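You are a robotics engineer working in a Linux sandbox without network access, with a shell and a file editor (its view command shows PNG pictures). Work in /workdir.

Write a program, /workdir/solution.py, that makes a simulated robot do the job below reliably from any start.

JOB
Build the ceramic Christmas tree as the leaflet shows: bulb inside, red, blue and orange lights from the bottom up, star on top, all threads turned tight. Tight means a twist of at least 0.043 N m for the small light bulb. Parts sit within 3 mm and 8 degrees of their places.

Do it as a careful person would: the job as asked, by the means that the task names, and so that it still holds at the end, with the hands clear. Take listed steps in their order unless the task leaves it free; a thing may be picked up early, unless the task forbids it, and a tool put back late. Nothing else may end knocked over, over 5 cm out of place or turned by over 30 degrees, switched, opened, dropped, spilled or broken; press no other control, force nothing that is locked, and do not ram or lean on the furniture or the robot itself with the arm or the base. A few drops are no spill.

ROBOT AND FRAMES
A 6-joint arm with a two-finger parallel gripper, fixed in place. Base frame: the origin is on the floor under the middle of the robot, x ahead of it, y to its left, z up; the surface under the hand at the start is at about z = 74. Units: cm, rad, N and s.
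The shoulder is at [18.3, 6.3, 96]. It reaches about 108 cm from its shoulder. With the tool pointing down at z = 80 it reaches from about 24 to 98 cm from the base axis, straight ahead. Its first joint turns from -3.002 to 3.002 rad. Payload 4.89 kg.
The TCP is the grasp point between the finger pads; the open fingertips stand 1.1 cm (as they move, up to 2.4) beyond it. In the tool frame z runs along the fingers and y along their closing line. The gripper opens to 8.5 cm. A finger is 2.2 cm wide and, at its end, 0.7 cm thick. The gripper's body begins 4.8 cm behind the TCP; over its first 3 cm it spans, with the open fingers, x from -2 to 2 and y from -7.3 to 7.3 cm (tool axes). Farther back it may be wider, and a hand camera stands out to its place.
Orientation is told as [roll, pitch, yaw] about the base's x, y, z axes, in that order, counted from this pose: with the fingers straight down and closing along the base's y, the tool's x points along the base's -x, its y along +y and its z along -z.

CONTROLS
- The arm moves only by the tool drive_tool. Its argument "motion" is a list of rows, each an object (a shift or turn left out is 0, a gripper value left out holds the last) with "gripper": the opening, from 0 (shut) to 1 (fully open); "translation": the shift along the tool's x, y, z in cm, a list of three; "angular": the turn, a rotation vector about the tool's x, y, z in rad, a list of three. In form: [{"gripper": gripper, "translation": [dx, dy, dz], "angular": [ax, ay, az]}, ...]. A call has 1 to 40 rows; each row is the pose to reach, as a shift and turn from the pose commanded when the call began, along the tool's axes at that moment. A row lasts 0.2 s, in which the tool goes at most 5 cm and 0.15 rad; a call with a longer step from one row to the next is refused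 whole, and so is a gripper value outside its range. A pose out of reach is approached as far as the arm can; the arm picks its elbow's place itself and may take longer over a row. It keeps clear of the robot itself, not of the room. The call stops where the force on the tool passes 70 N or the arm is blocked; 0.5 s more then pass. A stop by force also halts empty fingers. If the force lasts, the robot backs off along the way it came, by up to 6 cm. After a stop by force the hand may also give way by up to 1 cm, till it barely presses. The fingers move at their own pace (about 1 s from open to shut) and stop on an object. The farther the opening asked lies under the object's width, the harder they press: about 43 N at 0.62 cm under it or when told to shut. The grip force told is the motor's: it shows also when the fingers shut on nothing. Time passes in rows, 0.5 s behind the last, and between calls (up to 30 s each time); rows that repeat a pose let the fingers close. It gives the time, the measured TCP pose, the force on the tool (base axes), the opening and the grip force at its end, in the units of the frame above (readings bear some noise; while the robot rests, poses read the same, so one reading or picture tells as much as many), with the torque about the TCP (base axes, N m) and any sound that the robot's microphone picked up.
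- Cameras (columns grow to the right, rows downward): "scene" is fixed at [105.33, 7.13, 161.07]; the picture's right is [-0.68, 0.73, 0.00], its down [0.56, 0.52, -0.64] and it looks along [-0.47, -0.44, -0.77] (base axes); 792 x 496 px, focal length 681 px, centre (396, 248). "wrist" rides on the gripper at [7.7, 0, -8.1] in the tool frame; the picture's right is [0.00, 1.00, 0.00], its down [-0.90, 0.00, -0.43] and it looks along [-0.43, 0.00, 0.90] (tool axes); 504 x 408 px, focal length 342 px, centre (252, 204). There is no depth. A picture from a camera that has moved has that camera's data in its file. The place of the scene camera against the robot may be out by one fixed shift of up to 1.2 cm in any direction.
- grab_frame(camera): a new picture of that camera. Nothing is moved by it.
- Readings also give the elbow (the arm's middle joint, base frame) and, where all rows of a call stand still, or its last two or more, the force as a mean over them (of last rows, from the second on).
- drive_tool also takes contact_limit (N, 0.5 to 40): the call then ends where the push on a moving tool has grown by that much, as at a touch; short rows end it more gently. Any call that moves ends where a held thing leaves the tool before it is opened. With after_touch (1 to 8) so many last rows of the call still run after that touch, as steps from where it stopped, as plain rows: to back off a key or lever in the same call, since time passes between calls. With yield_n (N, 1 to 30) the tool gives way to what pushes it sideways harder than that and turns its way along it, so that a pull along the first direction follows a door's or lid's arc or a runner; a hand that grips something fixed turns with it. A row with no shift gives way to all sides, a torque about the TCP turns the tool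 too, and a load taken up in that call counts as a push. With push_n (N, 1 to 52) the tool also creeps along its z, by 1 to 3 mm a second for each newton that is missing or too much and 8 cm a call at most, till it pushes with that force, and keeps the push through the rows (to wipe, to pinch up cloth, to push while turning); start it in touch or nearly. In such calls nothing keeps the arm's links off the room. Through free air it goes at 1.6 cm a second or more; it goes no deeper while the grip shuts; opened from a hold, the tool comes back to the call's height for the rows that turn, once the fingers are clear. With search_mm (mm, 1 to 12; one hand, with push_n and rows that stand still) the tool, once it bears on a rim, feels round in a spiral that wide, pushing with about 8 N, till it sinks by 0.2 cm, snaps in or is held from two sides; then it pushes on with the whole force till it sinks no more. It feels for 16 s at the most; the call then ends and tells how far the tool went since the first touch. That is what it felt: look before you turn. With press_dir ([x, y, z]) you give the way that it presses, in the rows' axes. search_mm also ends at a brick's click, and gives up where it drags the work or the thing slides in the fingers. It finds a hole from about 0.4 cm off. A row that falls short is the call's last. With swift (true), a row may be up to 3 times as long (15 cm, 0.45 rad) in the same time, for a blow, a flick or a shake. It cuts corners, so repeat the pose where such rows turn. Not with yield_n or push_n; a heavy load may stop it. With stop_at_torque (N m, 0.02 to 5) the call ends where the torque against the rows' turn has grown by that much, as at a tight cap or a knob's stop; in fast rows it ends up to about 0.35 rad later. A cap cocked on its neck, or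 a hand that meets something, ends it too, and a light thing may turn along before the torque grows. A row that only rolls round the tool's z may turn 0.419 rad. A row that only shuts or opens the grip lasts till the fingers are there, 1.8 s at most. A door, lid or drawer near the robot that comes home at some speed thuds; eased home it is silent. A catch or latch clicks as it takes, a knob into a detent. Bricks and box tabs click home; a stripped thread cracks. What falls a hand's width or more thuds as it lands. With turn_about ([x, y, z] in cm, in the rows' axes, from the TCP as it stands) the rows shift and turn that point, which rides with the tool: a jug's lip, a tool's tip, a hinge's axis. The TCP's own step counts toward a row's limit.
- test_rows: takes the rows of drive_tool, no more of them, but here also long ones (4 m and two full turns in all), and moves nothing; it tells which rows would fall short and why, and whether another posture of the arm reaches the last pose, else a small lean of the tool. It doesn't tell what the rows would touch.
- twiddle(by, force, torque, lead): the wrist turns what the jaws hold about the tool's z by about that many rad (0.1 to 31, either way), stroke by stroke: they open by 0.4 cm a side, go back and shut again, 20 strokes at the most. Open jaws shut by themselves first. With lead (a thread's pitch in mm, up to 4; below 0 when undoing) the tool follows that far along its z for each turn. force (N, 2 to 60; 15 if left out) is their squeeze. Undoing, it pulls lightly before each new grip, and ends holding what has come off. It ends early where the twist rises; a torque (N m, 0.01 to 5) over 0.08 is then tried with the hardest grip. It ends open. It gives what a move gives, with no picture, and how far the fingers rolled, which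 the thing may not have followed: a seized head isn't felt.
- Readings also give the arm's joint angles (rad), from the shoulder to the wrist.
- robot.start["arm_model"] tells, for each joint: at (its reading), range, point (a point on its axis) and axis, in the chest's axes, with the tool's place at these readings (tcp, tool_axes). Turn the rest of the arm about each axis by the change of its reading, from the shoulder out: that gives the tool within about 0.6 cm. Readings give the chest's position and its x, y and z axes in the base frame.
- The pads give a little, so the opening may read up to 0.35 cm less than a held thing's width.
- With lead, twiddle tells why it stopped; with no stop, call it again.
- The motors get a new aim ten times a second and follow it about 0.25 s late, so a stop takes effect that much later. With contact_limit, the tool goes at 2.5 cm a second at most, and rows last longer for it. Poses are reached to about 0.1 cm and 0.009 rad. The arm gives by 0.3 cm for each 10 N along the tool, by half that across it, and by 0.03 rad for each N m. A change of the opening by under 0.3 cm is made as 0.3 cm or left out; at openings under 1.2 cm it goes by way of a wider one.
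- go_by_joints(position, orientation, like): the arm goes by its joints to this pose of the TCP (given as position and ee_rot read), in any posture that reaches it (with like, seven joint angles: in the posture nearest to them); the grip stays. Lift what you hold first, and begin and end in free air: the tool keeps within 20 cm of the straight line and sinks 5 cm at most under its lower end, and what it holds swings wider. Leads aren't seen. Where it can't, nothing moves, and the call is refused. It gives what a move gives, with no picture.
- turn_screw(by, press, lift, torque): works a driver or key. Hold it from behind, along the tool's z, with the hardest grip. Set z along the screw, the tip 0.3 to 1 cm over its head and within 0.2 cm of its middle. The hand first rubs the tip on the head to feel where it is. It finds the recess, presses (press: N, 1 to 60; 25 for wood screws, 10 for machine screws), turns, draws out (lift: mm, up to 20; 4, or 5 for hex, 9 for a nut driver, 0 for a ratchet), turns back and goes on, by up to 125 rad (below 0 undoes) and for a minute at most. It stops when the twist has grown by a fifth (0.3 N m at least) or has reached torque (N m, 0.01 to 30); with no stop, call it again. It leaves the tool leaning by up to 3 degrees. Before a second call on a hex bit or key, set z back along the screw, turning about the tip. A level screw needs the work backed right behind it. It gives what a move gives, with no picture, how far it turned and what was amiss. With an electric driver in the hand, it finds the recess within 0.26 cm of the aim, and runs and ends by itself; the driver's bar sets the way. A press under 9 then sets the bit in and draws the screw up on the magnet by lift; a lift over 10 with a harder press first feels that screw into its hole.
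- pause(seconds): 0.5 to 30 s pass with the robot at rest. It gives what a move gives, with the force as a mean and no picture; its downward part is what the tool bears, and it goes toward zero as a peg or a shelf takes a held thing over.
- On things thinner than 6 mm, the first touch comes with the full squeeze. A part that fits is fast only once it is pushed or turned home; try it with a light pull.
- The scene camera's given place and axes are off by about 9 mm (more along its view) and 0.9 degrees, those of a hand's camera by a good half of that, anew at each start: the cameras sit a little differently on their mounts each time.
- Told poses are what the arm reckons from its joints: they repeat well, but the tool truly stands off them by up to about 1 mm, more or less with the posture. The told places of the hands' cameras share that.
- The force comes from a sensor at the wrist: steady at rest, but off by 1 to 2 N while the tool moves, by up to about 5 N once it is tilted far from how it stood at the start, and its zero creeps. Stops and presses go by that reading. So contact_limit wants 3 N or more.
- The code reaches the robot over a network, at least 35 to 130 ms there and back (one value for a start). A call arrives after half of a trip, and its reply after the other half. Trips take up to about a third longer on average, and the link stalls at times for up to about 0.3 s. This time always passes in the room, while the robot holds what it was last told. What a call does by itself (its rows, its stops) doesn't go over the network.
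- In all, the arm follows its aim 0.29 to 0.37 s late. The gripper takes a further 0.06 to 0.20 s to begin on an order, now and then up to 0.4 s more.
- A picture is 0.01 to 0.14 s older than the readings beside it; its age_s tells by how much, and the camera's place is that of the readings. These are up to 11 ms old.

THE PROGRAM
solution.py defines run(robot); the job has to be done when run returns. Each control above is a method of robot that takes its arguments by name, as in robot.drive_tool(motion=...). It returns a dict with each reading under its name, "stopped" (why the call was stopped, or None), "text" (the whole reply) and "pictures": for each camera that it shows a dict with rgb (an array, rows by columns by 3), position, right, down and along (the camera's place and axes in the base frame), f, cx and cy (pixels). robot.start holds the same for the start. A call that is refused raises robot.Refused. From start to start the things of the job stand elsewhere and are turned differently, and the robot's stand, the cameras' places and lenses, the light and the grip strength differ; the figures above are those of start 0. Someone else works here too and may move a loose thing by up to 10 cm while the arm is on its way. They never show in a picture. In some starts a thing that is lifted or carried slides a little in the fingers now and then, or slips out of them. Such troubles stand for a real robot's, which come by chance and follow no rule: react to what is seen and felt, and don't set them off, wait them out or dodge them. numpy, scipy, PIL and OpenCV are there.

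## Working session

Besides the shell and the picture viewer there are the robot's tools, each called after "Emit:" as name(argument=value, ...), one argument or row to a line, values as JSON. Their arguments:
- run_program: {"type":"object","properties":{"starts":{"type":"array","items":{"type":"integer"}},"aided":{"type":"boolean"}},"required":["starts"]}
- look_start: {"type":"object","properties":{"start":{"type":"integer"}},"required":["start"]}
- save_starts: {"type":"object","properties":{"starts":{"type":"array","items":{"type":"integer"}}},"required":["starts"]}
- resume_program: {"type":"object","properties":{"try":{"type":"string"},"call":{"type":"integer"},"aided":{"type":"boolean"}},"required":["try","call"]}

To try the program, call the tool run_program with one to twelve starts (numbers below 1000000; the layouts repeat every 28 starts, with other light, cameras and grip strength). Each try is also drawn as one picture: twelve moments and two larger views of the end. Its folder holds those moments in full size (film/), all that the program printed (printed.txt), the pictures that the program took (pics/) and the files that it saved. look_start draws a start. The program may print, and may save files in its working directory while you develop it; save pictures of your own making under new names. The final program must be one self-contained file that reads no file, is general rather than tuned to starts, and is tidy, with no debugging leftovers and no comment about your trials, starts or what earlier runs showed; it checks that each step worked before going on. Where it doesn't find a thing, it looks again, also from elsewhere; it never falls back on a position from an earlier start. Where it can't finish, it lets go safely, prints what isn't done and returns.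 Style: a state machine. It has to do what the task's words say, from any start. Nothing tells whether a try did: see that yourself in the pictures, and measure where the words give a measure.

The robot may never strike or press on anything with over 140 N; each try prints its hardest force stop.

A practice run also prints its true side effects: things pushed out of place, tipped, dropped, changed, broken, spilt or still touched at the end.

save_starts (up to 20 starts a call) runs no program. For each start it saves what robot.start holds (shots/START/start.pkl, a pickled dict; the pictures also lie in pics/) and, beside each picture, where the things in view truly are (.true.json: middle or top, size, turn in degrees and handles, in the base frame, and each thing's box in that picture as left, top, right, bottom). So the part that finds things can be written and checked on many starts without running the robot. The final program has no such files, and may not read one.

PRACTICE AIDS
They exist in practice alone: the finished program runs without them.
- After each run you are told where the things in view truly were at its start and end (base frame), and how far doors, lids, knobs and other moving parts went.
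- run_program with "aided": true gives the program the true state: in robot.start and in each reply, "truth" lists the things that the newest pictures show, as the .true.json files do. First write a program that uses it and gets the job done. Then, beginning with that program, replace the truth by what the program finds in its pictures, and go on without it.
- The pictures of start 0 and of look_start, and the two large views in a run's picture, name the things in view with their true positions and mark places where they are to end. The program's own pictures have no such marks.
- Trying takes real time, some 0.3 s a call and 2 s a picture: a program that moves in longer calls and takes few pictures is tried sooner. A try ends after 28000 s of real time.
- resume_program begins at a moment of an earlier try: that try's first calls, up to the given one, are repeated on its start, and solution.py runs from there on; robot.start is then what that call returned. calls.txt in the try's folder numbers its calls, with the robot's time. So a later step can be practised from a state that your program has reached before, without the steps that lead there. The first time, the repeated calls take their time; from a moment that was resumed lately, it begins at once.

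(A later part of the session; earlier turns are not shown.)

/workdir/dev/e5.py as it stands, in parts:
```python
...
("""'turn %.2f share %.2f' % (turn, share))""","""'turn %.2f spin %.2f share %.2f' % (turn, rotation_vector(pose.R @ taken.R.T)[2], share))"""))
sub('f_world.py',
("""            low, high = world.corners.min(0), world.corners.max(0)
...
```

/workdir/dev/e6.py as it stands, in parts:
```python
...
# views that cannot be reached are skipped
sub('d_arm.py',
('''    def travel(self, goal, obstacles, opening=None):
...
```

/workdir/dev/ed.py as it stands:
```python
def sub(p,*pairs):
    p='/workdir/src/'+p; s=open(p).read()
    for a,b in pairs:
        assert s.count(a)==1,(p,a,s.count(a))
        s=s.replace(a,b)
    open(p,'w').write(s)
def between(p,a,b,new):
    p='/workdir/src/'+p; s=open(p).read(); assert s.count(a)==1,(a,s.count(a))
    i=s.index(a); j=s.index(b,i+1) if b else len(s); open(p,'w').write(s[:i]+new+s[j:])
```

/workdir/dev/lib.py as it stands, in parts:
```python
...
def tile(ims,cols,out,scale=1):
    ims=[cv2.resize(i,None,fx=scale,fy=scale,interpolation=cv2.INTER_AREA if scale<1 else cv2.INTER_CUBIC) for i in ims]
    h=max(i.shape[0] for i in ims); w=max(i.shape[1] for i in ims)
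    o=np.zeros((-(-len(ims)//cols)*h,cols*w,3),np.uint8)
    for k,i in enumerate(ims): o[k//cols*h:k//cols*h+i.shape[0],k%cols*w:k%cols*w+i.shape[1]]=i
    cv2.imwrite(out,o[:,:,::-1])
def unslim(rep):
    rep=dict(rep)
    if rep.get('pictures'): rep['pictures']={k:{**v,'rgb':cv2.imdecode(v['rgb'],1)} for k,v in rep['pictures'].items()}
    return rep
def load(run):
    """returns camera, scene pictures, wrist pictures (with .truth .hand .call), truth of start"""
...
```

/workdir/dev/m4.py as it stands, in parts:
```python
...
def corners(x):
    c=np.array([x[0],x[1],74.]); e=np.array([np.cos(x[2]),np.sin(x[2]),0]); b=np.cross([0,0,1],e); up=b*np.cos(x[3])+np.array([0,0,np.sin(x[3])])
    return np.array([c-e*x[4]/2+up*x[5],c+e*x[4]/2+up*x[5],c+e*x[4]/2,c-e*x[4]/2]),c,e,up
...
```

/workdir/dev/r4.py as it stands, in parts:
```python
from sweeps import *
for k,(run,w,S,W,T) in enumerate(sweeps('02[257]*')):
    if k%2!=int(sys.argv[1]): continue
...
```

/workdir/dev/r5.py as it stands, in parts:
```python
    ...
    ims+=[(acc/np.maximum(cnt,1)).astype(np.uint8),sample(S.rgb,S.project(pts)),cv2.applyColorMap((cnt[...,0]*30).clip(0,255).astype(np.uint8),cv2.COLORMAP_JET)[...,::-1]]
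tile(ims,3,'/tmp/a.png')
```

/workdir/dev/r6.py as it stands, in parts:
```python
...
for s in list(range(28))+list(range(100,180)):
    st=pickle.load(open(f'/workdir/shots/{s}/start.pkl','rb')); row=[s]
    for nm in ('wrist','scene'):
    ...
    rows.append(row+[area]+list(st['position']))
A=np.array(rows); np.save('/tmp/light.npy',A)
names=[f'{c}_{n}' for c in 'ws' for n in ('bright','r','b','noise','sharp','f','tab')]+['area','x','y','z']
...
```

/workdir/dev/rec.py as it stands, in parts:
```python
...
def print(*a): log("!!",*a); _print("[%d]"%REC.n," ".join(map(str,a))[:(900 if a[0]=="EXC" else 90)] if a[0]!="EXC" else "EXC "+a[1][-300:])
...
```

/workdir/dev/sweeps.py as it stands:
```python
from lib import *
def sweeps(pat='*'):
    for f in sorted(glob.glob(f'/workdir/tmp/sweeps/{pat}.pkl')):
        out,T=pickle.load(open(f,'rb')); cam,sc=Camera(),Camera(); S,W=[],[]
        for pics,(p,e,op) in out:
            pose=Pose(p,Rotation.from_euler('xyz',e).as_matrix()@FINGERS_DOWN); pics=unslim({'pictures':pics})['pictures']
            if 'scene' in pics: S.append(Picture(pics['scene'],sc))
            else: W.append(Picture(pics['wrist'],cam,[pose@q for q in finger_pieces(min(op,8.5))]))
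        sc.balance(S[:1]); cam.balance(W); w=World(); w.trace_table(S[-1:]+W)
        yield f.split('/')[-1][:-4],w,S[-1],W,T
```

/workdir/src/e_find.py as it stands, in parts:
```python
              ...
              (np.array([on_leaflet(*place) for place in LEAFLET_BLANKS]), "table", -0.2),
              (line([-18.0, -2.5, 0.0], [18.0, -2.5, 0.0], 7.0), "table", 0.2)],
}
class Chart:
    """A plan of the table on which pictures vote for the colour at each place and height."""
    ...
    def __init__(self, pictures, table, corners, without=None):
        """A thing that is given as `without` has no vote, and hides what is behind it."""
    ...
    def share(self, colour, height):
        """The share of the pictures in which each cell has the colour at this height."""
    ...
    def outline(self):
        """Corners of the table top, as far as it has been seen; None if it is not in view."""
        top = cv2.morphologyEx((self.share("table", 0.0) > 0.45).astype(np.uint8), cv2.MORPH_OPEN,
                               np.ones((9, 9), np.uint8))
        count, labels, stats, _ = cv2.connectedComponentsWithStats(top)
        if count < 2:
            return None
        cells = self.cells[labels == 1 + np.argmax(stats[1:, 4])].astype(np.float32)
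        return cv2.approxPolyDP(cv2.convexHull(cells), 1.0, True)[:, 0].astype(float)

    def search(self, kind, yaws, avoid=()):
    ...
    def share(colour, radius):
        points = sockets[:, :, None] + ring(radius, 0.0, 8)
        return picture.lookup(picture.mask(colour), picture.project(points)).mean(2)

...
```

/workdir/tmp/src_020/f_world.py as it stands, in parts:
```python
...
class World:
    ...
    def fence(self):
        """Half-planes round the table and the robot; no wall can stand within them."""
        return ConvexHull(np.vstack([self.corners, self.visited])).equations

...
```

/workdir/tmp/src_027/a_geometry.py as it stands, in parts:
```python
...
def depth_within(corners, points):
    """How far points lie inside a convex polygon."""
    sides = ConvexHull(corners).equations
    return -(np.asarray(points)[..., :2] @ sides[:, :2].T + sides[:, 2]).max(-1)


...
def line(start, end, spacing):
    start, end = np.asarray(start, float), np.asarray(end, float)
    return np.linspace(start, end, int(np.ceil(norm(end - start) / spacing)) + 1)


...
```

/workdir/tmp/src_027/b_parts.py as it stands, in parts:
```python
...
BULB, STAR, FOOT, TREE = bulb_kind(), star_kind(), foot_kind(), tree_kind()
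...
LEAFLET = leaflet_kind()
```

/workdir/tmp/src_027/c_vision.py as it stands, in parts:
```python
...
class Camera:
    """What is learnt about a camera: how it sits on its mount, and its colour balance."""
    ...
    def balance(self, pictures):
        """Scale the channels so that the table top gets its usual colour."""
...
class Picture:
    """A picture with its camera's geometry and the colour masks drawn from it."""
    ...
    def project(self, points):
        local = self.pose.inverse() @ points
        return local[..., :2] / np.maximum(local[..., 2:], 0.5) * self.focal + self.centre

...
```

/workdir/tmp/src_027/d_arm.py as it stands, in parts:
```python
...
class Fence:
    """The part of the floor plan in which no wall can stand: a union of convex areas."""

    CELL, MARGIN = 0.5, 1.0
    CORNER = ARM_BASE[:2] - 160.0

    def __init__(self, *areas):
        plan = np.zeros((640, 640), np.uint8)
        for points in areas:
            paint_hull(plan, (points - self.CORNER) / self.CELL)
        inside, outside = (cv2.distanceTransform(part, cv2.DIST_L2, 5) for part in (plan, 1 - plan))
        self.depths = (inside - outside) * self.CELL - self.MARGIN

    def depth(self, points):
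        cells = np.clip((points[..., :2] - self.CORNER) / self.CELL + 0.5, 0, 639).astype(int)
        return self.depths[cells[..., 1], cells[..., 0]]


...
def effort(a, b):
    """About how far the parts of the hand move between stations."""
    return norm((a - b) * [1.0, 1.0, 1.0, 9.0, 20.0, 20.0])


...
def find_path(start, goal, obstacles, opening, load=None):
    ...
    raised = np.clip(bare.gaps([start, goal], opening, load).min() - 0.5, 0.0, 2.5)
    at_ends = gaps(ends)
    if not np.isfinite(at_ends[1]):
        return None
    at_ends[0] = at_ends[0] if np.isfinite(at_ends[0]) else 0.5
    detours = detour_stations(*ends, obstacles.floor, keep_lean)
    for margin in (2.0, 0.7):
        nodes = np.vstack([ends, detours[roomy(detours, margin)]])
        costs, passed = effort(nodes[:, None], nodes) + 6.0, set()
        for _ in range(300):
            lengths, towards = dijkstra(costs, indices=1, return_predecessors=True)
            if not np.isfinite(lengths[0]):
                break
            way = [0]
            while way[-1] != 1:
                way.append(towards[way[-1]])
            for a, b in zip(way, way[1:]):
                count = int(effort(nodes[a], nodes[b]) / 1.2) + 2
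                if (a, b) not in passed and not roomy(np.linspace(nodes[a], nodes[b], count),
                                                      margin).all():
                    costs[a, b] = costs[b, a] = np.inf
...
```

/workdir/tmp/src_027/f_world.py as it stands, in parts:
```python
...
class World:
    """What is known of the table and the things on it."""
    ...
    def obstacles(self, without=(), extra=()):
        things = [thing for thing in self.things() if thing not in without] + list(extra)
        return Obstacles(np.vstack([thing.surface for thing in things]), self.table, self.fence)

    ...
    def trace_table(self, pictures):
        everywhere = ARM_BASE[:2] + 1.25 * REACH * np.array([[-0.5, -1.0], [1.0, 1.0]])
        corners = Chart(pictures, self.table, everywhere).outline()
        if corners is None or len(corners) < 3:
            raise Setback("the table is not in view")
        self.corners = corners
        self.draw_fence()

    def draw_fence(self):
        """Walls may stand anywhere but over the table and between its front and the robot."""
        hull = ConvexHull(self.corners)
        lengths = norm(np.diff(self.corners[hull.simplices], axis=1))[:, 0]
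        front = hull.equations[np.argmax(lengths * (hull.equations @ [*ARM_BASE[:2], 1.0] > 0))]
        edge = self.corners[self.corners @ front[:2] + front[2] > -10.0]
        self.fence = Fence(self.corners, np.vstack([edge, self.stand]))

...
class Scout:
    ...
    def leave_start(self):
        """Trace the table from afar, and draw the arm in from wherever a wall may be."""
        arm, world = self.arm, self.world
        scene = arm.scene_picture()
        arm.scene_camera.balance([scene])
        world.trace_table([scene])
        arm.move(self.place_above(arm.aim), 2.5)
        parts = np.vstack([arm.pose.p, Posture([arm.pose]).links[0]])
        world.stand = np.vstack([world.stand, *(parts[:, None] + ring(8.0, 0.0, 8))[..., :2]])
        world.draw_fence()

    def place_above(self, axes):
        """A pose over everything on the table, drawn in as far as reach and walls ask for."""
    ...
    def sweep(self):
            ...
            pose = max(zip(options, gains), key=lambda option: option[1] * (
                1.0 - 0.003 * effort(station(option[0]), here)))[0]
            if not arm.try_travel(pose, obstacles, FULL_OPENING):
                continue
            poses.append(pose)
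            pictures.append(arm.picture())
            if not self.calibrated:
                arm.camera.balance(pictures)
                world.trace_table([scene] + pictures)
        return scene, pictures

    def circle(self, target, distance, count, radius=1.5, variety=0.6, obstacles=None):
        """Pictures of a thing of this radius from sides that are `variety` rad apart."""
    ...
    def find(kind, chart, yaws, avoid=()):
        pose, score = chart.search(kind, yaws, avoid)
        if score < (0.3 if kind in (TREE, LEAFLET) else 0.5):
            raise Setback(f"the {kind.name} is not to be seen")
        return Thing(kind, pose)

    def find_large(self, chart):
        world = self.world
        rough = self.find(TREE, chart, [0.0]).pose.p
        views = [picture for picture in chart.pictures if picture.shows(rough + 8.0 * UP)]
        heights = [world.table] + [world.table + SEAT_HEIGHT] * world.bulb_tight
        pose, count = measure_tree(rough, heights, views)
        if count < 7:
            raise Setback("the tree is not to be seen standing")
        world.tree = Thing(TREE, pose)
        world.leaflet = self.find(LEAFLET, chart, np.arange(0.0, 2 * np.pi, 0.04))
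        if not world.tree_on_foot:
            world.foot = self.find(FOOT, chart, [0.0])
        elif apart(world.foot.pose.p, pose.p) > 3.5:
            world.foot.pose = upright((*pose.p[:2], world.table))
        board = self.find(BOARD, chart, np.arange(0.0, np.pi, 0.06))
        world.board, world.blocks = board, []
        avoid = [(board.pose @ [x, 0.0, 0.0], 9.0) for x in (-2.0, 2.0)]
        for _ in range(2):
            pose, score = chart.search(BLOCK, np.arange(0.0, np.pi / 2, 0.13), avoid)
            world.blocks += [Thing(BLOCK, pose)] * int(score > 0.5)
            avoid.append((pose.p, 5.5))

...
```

```bash
cd /workdir/dev; cat > r7.py <<'EOF'
from lib import *
A=np.load('/tmp/light.npy'); o=np.argsort(A[:,15]); print([(int(A[i,0]),int(A[i,0])%28,int(A[i,15])) for i in o[:14]])
ims=[]
for s in [int(A[i,0]) for i in o[:6]]+[143,162,114]:
    st=pickle.load(open(f'/workdir/shots/{s}/start.pkl','rb')); c=Camera(); P=Picture(st['pictures']['scene'],c); c.balance([P]); w=World(); w.trace_table([P])
    im=P.rgb.copy(); cv2.polylines(im,[P.project(np.c_[w.corners,np.full(len(w.corners),74.)]).astype(np.int32)],True,(255,0,255),2); cv2.putText(im,str(s),(5,40),0,1.3,(255,255,0),3); ims.append(im)
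tile(ims,3,'/tmp/a.png',0.6)
EOF
python r7.py
```

```text
[(100, 16, 2516), (161, 21, 2776), (105, 21, 2928), (156, 16, 4102), (163, 23, 4346), (173, 5, 4443), (5, 5, 4573), (135, 23, 4625), (159, 19, 4902), (139, 27, 4925), (133, 21, 4950), (153, 13, 4991), (125, 13, 5220), (175, 7, 5417)]
```

View /tmp/a.png

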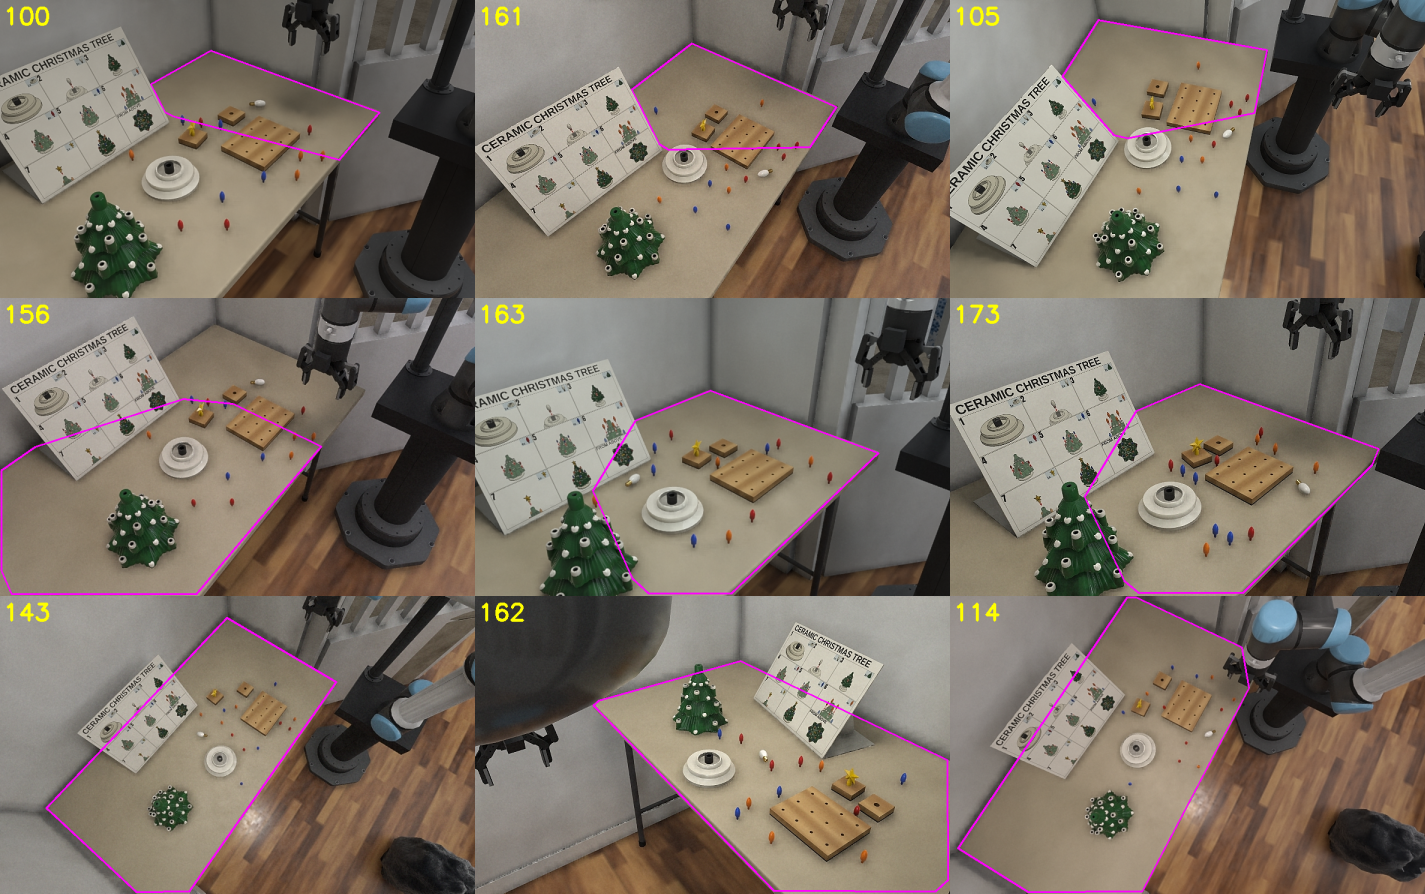

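```bash
cd /workdir/dev; python - <<'EOF'
from ed import *
between('e_find.py','        top = cv2.morphologyEx((self.share("table"','        return cv2.approxPolyDP','''        top = (self.share("table", 0.0) > 0.45).astype(np.uint8)
        broad = cv2.morphologyEx(top, cv2.MORPH_OPEN, np.ones((9, 9), np.uint8)) > 0
        if not broad.any():
            return None
        labels = cv2.connectedComponents(cv2.morphologyEx(top, cv2.MORPH_OPEN,
                                                          np.ones((2, 2), np.uint8)))[1]
        largest = np.argmax(np.bincount(labels[broad]))
        cells = self.cells[broad & (labels == largest)].astype(np.float32)
''')
EOF
grep -n -A14 "def outline" ../src/e_find.py; cat > r7.py <<'EOF'
from lib import *
rows=[]
for s in list(range(28))+list(range(100,180)):
    st=pickle.load(open(f'/workdir/shots/{s}/start.pkl','rb')); c=Camera(); P=Picture(st['pictures']['scene'],c); c.balance([P]); w=World(); w.trace_table([P])
    d=sorted(cv2.minAreaRect(np.float32(w.corners))[1]); rows.append((s,int(ConvexHull(w.corners).volume),round(d[0]),round(d[1])))
for k in (1,2,3): o=sorted(rows,key=lambda r:r[k]); print(o[:6],o[-6:])
EOF
python r7.py
```

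```text
60:    def outline(self):
61-        """Corners of the table top, as far as it has been seen; None if it is not in view."""
62-        top = (self.share("table", 0.0) > 0.45).astype(np.uint8)
63-        broad = cv2.morphologyEx(top, cv2.MORPH_OPEN, np.ones((9, 9), np.uint8)) > 0
64-        if not broad.any():
65-            return None
66-        labels = cv2.connectedComponents(cv2.morphologyEx(top, cv2.MORPH_OPEN,
67-                                                          np.ones((2, 2), np.uint8)))[1]
68-        largest = np.argmax(np.bincount(labels[broad]))
69-        cells = self.cells[broad & (labels == largest)].astype(np.float32)
70-        return cv2.approxPolyDP(cv2.convexHull(cells), 1.0, True)[:, 0].astype(float)
71-
72-    def search(self, kind, yaws, avoid=()):
73-        """The pose at which the signs of a thing fit best, and their score (0 to 1)."""
74-        free = np.ones(self.cells.shape[:2], bool)
[(163, 4310, 68, 76), (173, 4413, 68, 78), (5, 4509, 68, 80), (135, 4540, 70, 77), (153, 4895, 66, 109), (115, 5384, 62, 119)] [(110, 8451, 69, 125), (9, 8453, 69, 131), (128, 8482, 68, 125), (137, 8533, 72, 129), (6, 8824, 70, 128), (27, 9060, 79, 124)]
[(115, 5384, 62, 119), (4, 6900, 66, 117), (12, 7057, 66, 114), (16, 7643, 66, 122), (124, 6831, 66, 118), (153, 4895, 66, 109)] [(108, 7287, 72, 115), (111, 8413, 72, 129), (137, 8533, 72, 129), (167, 7223, 73, 108), (117, 7641, 75, 114), (27, 9060, 79, 124)]
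[(163, 4310, 68, 76), (135, 4540, 70, 77), (173, 4413, 68, 78), (5, 4509, 68, 80), (100, 6311, 71, 104), (107, 6194, 67, 104)] [(111, 8413, 72, 129), (130, 8293, 69, 129), (137, 8533, 72, 129), (158, 8250, 70, 130), (9, 8453, 69, 131), (162, 8290, 69, 145)]
```

```bash
cd /workdir/dev; cat > r8.py <<'EOF'
from sweeps import *
ims=[]; known={}
for run,w,S,W,T in sweeps('02[257]*'):
    w.trace_table(W); c=w.corners; known[int(run[9:])%28]=(c.min(0),c.max(0))
print({k:np.r_[v].round(0).tolist() for k,v in sorted(known.items())})
for s in [27,162,117,167,111,137]:
    st=pickle.load(open(f'/workdir/shots/{s}/start.pkl','rb')); c=Camera(); P=Picture(st['pictures']['scene'],c); c.balance([P]); w=World(); w.trace_table([P]); print(s,s%28,w.corners.round(0).tolist())
    im=P.rgb.copy(); cv2.polylines(im,[P.project(np.c_[w.corners,np.full(len(w.corners),74.)]).astype(np.int32)],True,(255,0,255),2); cv2.putText(im,str(s),(5,40),0,1.3,(255,255,0),3); ims.append(im)
tile(ims,3,'/tmp/a.png',0.6)
EOF
python r8.py
```

```text
{0: [6.0, -93.0, 133.0, -24.0], 1: [0.0, -104.0, 129.0, -34.0], 2: [6.0, -95.0, 136.0, -23.0], 3: [1.0, -98.0, 126.0, -28.0], 4: [0.0, -102.0, 125.0, -34.0], 5: [5.0, -92.0, 132.0, -23.0], 6: [4.0, -104.0, 133.0, -34.0], 7: [1.0, -94.0, 128.0, -24.0], 8: [4.0, -94.0, 132.0, -24.0], 9: [5.0, -93.0, 131.0, -23.0], 10: [-5.0, -105.0, 124.0, -34.0], 13: [-5.0, -97.0, 122.0, -28.0], 14: [5.0, -94.0, 133.0, -24.0], 15: [16.0, -93.0, 143.0, -23.0], 16: [7.0, -98.0, 132.0, -28.0], 18: [6.0, -98.0, 133.0, -29.0], 19: [-4.0, -92.0, 122.0, -24.0], 21: [6.0, -92.0, 132.0, -23.0], 22: [-4.0, -102.0, 123.0, -34.0], 24: [-5.0, -102.0, 123.0, -33.0], 26: [10.0, -94.0, 139.0, -23.0], 27: [1.0, -102.0, 128.0, -33.0]}
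27 27 [[123.0, -46.0], [99.0, -34.0], [40.0, -26.0], [1.0, -34.0], [-0.0, -39.0], [-1.0, -104.0], [-0.0, -106.0], [121.0, -106.0]]
162 22 [[150.0, -68.0], [148.0, -60.0], [115.0, -32.0], [111.0, -32.0], [22.0, -32.0], [4.0, -58.0], [7.0, -66.0], [27.0, -101.0], [118.0, -100.0], [148.0, -72.0]]
117 5 [[112.0, -50.0], [74.0, -22.0], [12.0, -23.0], [2.0, -26.0], [-0.0, -40.0], [-2.0, -98.0], [104.0, -96.0]]
167 27 [[111.0, -52.0], [79.0, -32.0], [40.0, -30.0], [5.0, -32.0], [4.0, -34.0], [3.0, -101.0], [8.0, -102.0], [107.0, -102.0]]
111 27 [[128.0, -66.0], [100.0, -36.0], [0.0, -36.0], [-2.0, -107.0], [108.0, -108.0], [128.0, -70.0]]
137 25 [[107.0, 56.0], [35.0, 54.0], [36.0, -56.0], [90.0, -74.0], [100.0, -71.0], [105.0, -65.0]]
```

View /tmp/a.png

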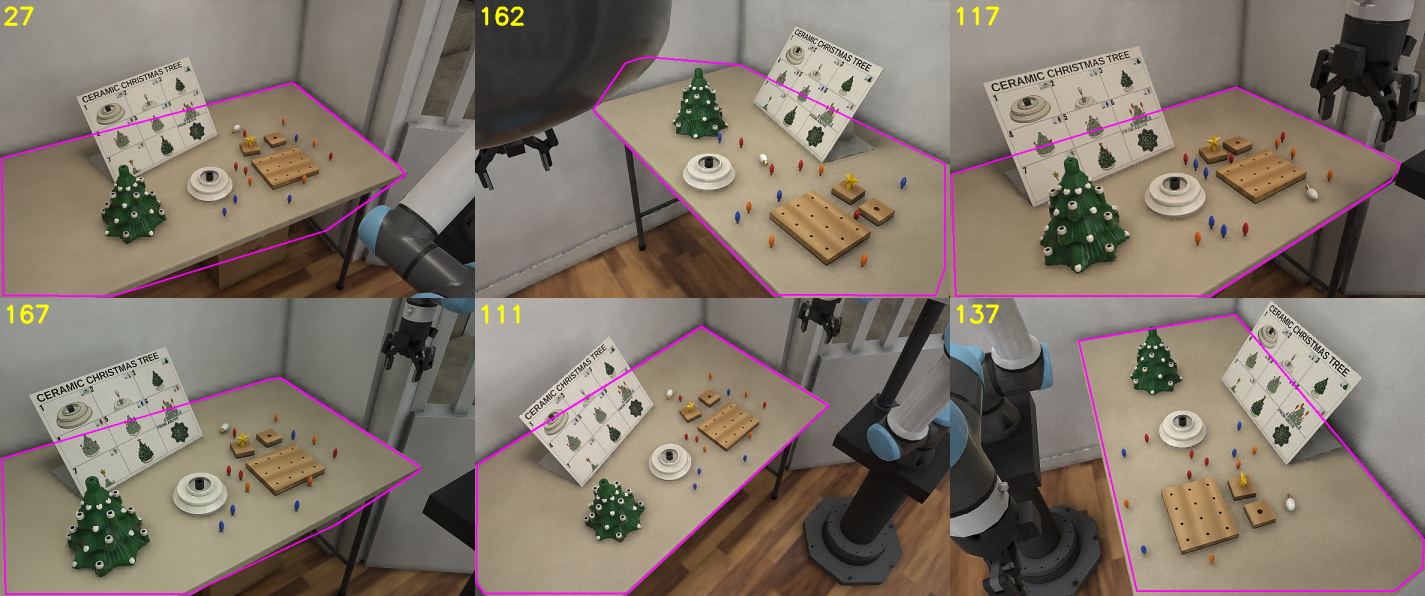

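```bash
cd /workdir/dev; python - <<'EOF'
from ed import *
between('e_find.py','        top = (self.share("table", 0.0)','        return cv2.approxPolyDP','''        top = cv2.morphologyEx((self.share("table", 0.0) > 0.45).astype(np.uint8), cv2.MORPH_OPEN,
                               np.ones((9, 9), np.uint8))
        count, labels, stats, _ = cv2.connectedComponentsWithStats(top)
        if count < 2:
            return None
        large = 1 + np.flatnonzero(stats[1:, 4] > 0.25 * stats[1:, 4].max())
        cells = self.cells[np.isin(labels, large)].astype(np.float32)
''')
sub('e_find.py',('''              (line([-18.0, -2.5, 0.0], [18.0, -2.5, 0.0], 7.0), "table", 0.2)],''',
'''              (line([-18.0, -2.5, 0.0], [18.0, -2.5, 0.0], 7.0), "table", 0.1),
              (np.array([[-24.0, 2.0, 0.0], [24.0, 2.0, 0.0]]), "table", 0.1)],'''))
sub('d_arm.py',
('''    """The part of the floor plan in which no wall can stand: a union of convex areas."""

    CELL, MARGIN = 0.5, 1.0
''','''    """The part of the floor plan in which no wall can stand: the table and a convex area."""

    CELL = 0.5
'''),
('''    def __init__(self, *areas):
        plan = np.zeros((640, 640), np.uint8)
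        for points in areas:
''','''    def __init__(self, table, area, margin):
        self.table = table
        plan = np.zeros((640, 640), np.uint8)
        for points in (table, area):
'''),
("self.CELL - self.MARGIN","self.CELL - margin"),
('''        costs, passed = effort(nodes[:, None], nodes) + 6.0, set()
''','''        costs, passed = effort(nodes[:, None], nodes) + 6.0, set()
        if load is not None:    # what slips out should land on the table
            brink = np.clip(8.0 - depth_within(obstacles.fence.table, nodes[:, :3]), 0.0, 12.0)
            costs += 3.0 * (brink[:, None] + brink)
'''))
sub('f_world.py',
('''        self.corners = corners
        self.draw_fence()

    def draw_fence(self):''','''        self.corners = corners
        self.draw_fence(4.0)

    def draw_fence(self, margin):'''),
("Fence(self.corners, np.vstack([edge, self.stand]))","Fence(self.corners, np.vstack([edge, self.stand]), margin)"),
('''        world.draw_fence()

    def place_above''','''        world.draw_fence(4.0)

    def place_above'''),
('''                world.trace_table([scene] + pictures)
        return scene, pictures
''','''                world.trace_table([scene] + pictures)
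        world.draw_fence(1.0)
        return scene, pictures
'''),
('''        if score < (0.3 if kind in (TREE, LEAFLET) else 0.5):''','''        if score < (0.3 if kind is TREE else 0.5):'''),
('''        world.leaflet = self.find(LEAFLET, chart, np.arange(0.0, 2 * np.pi, 0.04))
''','''        world.leaflet = self.find(LEAFLET, Chart(chart.pictures, world.table, world.corners, world.tree),
                                  np.arange(0.0, 2 * np.pi, 0.04))
'''))
EOF
cat ../src/a_geometry.py | sed -n 1,154p | grep -v '^$' | head -140; python r7.py
```

```text
"""Builds the ceramic Christmas tree: bulb, tree, red, blue and orange lights, star.
The hand camera is calibrated on the holes of the peg board. Every part is found by colour,
then measured by fitting its known shape to the edges in the pictures. Grasps and paths are
checked against a model of the arm and of all that stands on the table. `Builder` is the state
machine. Units are cm, rad and N, in the base frame unless said otherwise.
"""
import collections
import functools
import itertools
import cv2
import numpy as np
from scipy.optimize import least_squares
from scipy.sparse.csgraph import dijkstra
from scipy.spatial import ConvexHull, cKDTree
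from scipy.spatial.transform import Rotation
class Setback(Exception):
    """A step did not work out; the table has to be looked over before going on."""
# ---------------------------------------------------------------------------------------------
# Geometry
# ---------------------------------------------------------------------------------------------
UP = np.array([0.0, 0.0, 1.0])
FINGERS_DOWN = np.diag([-1.0, 1.0, -1.0])
def norm(vectors):
    return np.linalg.norm(vectors, axis=-1)
def unit(vectors):
    vectors = np.asarray(vectors, float)
    return vectors / np.maximum(norm(vectors), 1e-9)[..., None]
def wrap(angle, period=2 * np.pi):
    return (angle + period / 2) % period - period / 2
def bearing(vector):
    return np.arctan2(vector[1], vector[0])
def level(angle):
    """The horizontal unit vector with this bearing."""
    return np.array([np.cos(angle), np.sin(angle), 0.0])
def apart(a, b):
    """Horizontal distance."""
    return norm(np.asarray(a)[..., :2] - np.asarray(b)[..., :2])
def depth_within(corners, points):
    """How far points lie inside a convex polygon."""
    sides = ConvexHull(corners).equations
    return -(np.asarray(points)[..., :2] @ sides[:, :2].T + sides[:, 2]).max(-1)
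def angle_between(a, b):
    return np.arccos(np.clip(np.sum(unit(a) * unit(b), -1), -1.0, 1.0))
def rotation(vector):
    return Rotation.from_rotvec(vector).as_matrix()
def rotation_vector(matrix):
    return Rotation.from_matrix(matrix).as_rotvec()
def swing(start, end):
    """The smallest rotation that takes one direction to another."""
    return rotation(unit(np.cross(start, end)) * angle_between(start, end))
def hand_axes(heading, lean=0.0):
    """Tool axes with the camera behind the heading; a positive lean points the fingers ahead."""
    return rotation(heading * UP) @ rotation([0.0, -lean, 0.0]) @ FINGERS_DOWN
class Pose:
    """A position `p` with axes `R`; `@` composes poses or maps points."""
    def __init__(self, p=(0.0, 0.0, 0.0), R=None):
        self.p = np.array(p, float)
        self.R = np.eye(3) if R is None else np.array(R, float)
    def __matmul__(self, other):
        if isinstance(other, Pose):
            return Pose(self @ other.p, self.R @ other.R)
        return np.asarray(other, float) @ self.R.T + self.p
    def inverse(self):
        return Pose(-self.p @ self.R, self.R.T)
    def shifted(self, shift):
        return Pose(self.p + shift, self.R)
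    def turned(self, matrix, pivot):
        return Pose(pivot + matrix @ (self.p - pivot), matrix @ self.R)
    @property
    def axis(self):
        return self.R[:, 2]
    @property
    def tilt(self):
        return angle_between(self.axis, UP)
    @property
    def yaw(self):
        return bearing(self.R[:, 0])
def upright(position, yaw=0.0):
    return Pose(position, rotation(yaw * UP))
def line(start, end, spacing):
    start, end = np.asarray(start, float), np.asarray(end, float)
    return np.linspace(start, end, int(np.ceil(norm(end - start) / spacing)) + 1)
def ring(radius, z, count=28):
    angles = np.arange(count) * 2 * np.pi / count
    return np.c_[radius * np.cos(angles), radius * np.sin(angles), np.full(count, z)]
def rings(profile):
    """Corner points of the solid of revolution with this (radius, z) profile."""
    return np.vstack([ring(radius, z) for radius, z in profile])
def shell(profile, spacing):
    """Points spread over the surface of a solid of revolution."""
    steps = np.vstack([line(a, b, spacing) for a, b in zip(profile, profile[1:])])
    return np.vstack([ring(r, z, int(2 * np.pi * r / spacing) + 1) for r, z in steps])
def slab(length, width, height, spacing=0.5):
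    """Points spread over the top and the sides of a box that stands on the origin."""
    grid = np.array([[x, y, z] for x in line([-length / 2], [length / 2], spacing)[:, 0]
                     for y in line([-width / 2], [width / 2], spacing)[:, 0]
                     for z in line([0.0], [height], spacing)[:, 0]])
    return grid[(np.abs(grid) > np.array([length / 2, width / 2, height]) - 1e-6).any(1)]
[(163, 4346, 68, 76), (173, 4443, 69, 78), (5, 4573, 68, 80), (135, 4625, 69, 79), (139, 4925, 70, 86), (133, 4950, 68, 90)] [(9, 8511, 70, 131), (110, 8531, 69, 126), (128, 8561, 69, 126), (137, 8605, 72, 129), (6, 8873, 70, 128), (27, 9035, 79, 124)]
[(115, 5464, 63, 119), (4, 6941, 66, 117), (16, 7721, 66, 123), (153, 4991, 66, 109), (12, 7153, 67, 114), (24, 6263, 67, 108)] [(108, 7099, 72, 114), (111, 8458, 72, 130), (137, 8605, 72, 129), (167, 7217, 72, 108), (117, 7683, 75, 114), (27, 9035, 79, 124)]
[(163, 4346, 68, 76), (173, 4443, 69, 78), (135, 4625, 69, 79), (5, 4573, 68, 80), (139, 4925, 70, 86), (133, 4950, 68, 90)] [(157, 8174, 70, 128), (130, 8386, 70, 129), (137, 8605, 72, 129), (111, 8458, 72, 130), (158, 8326, 70, 130), (9, 8511, 70, 131)]
```

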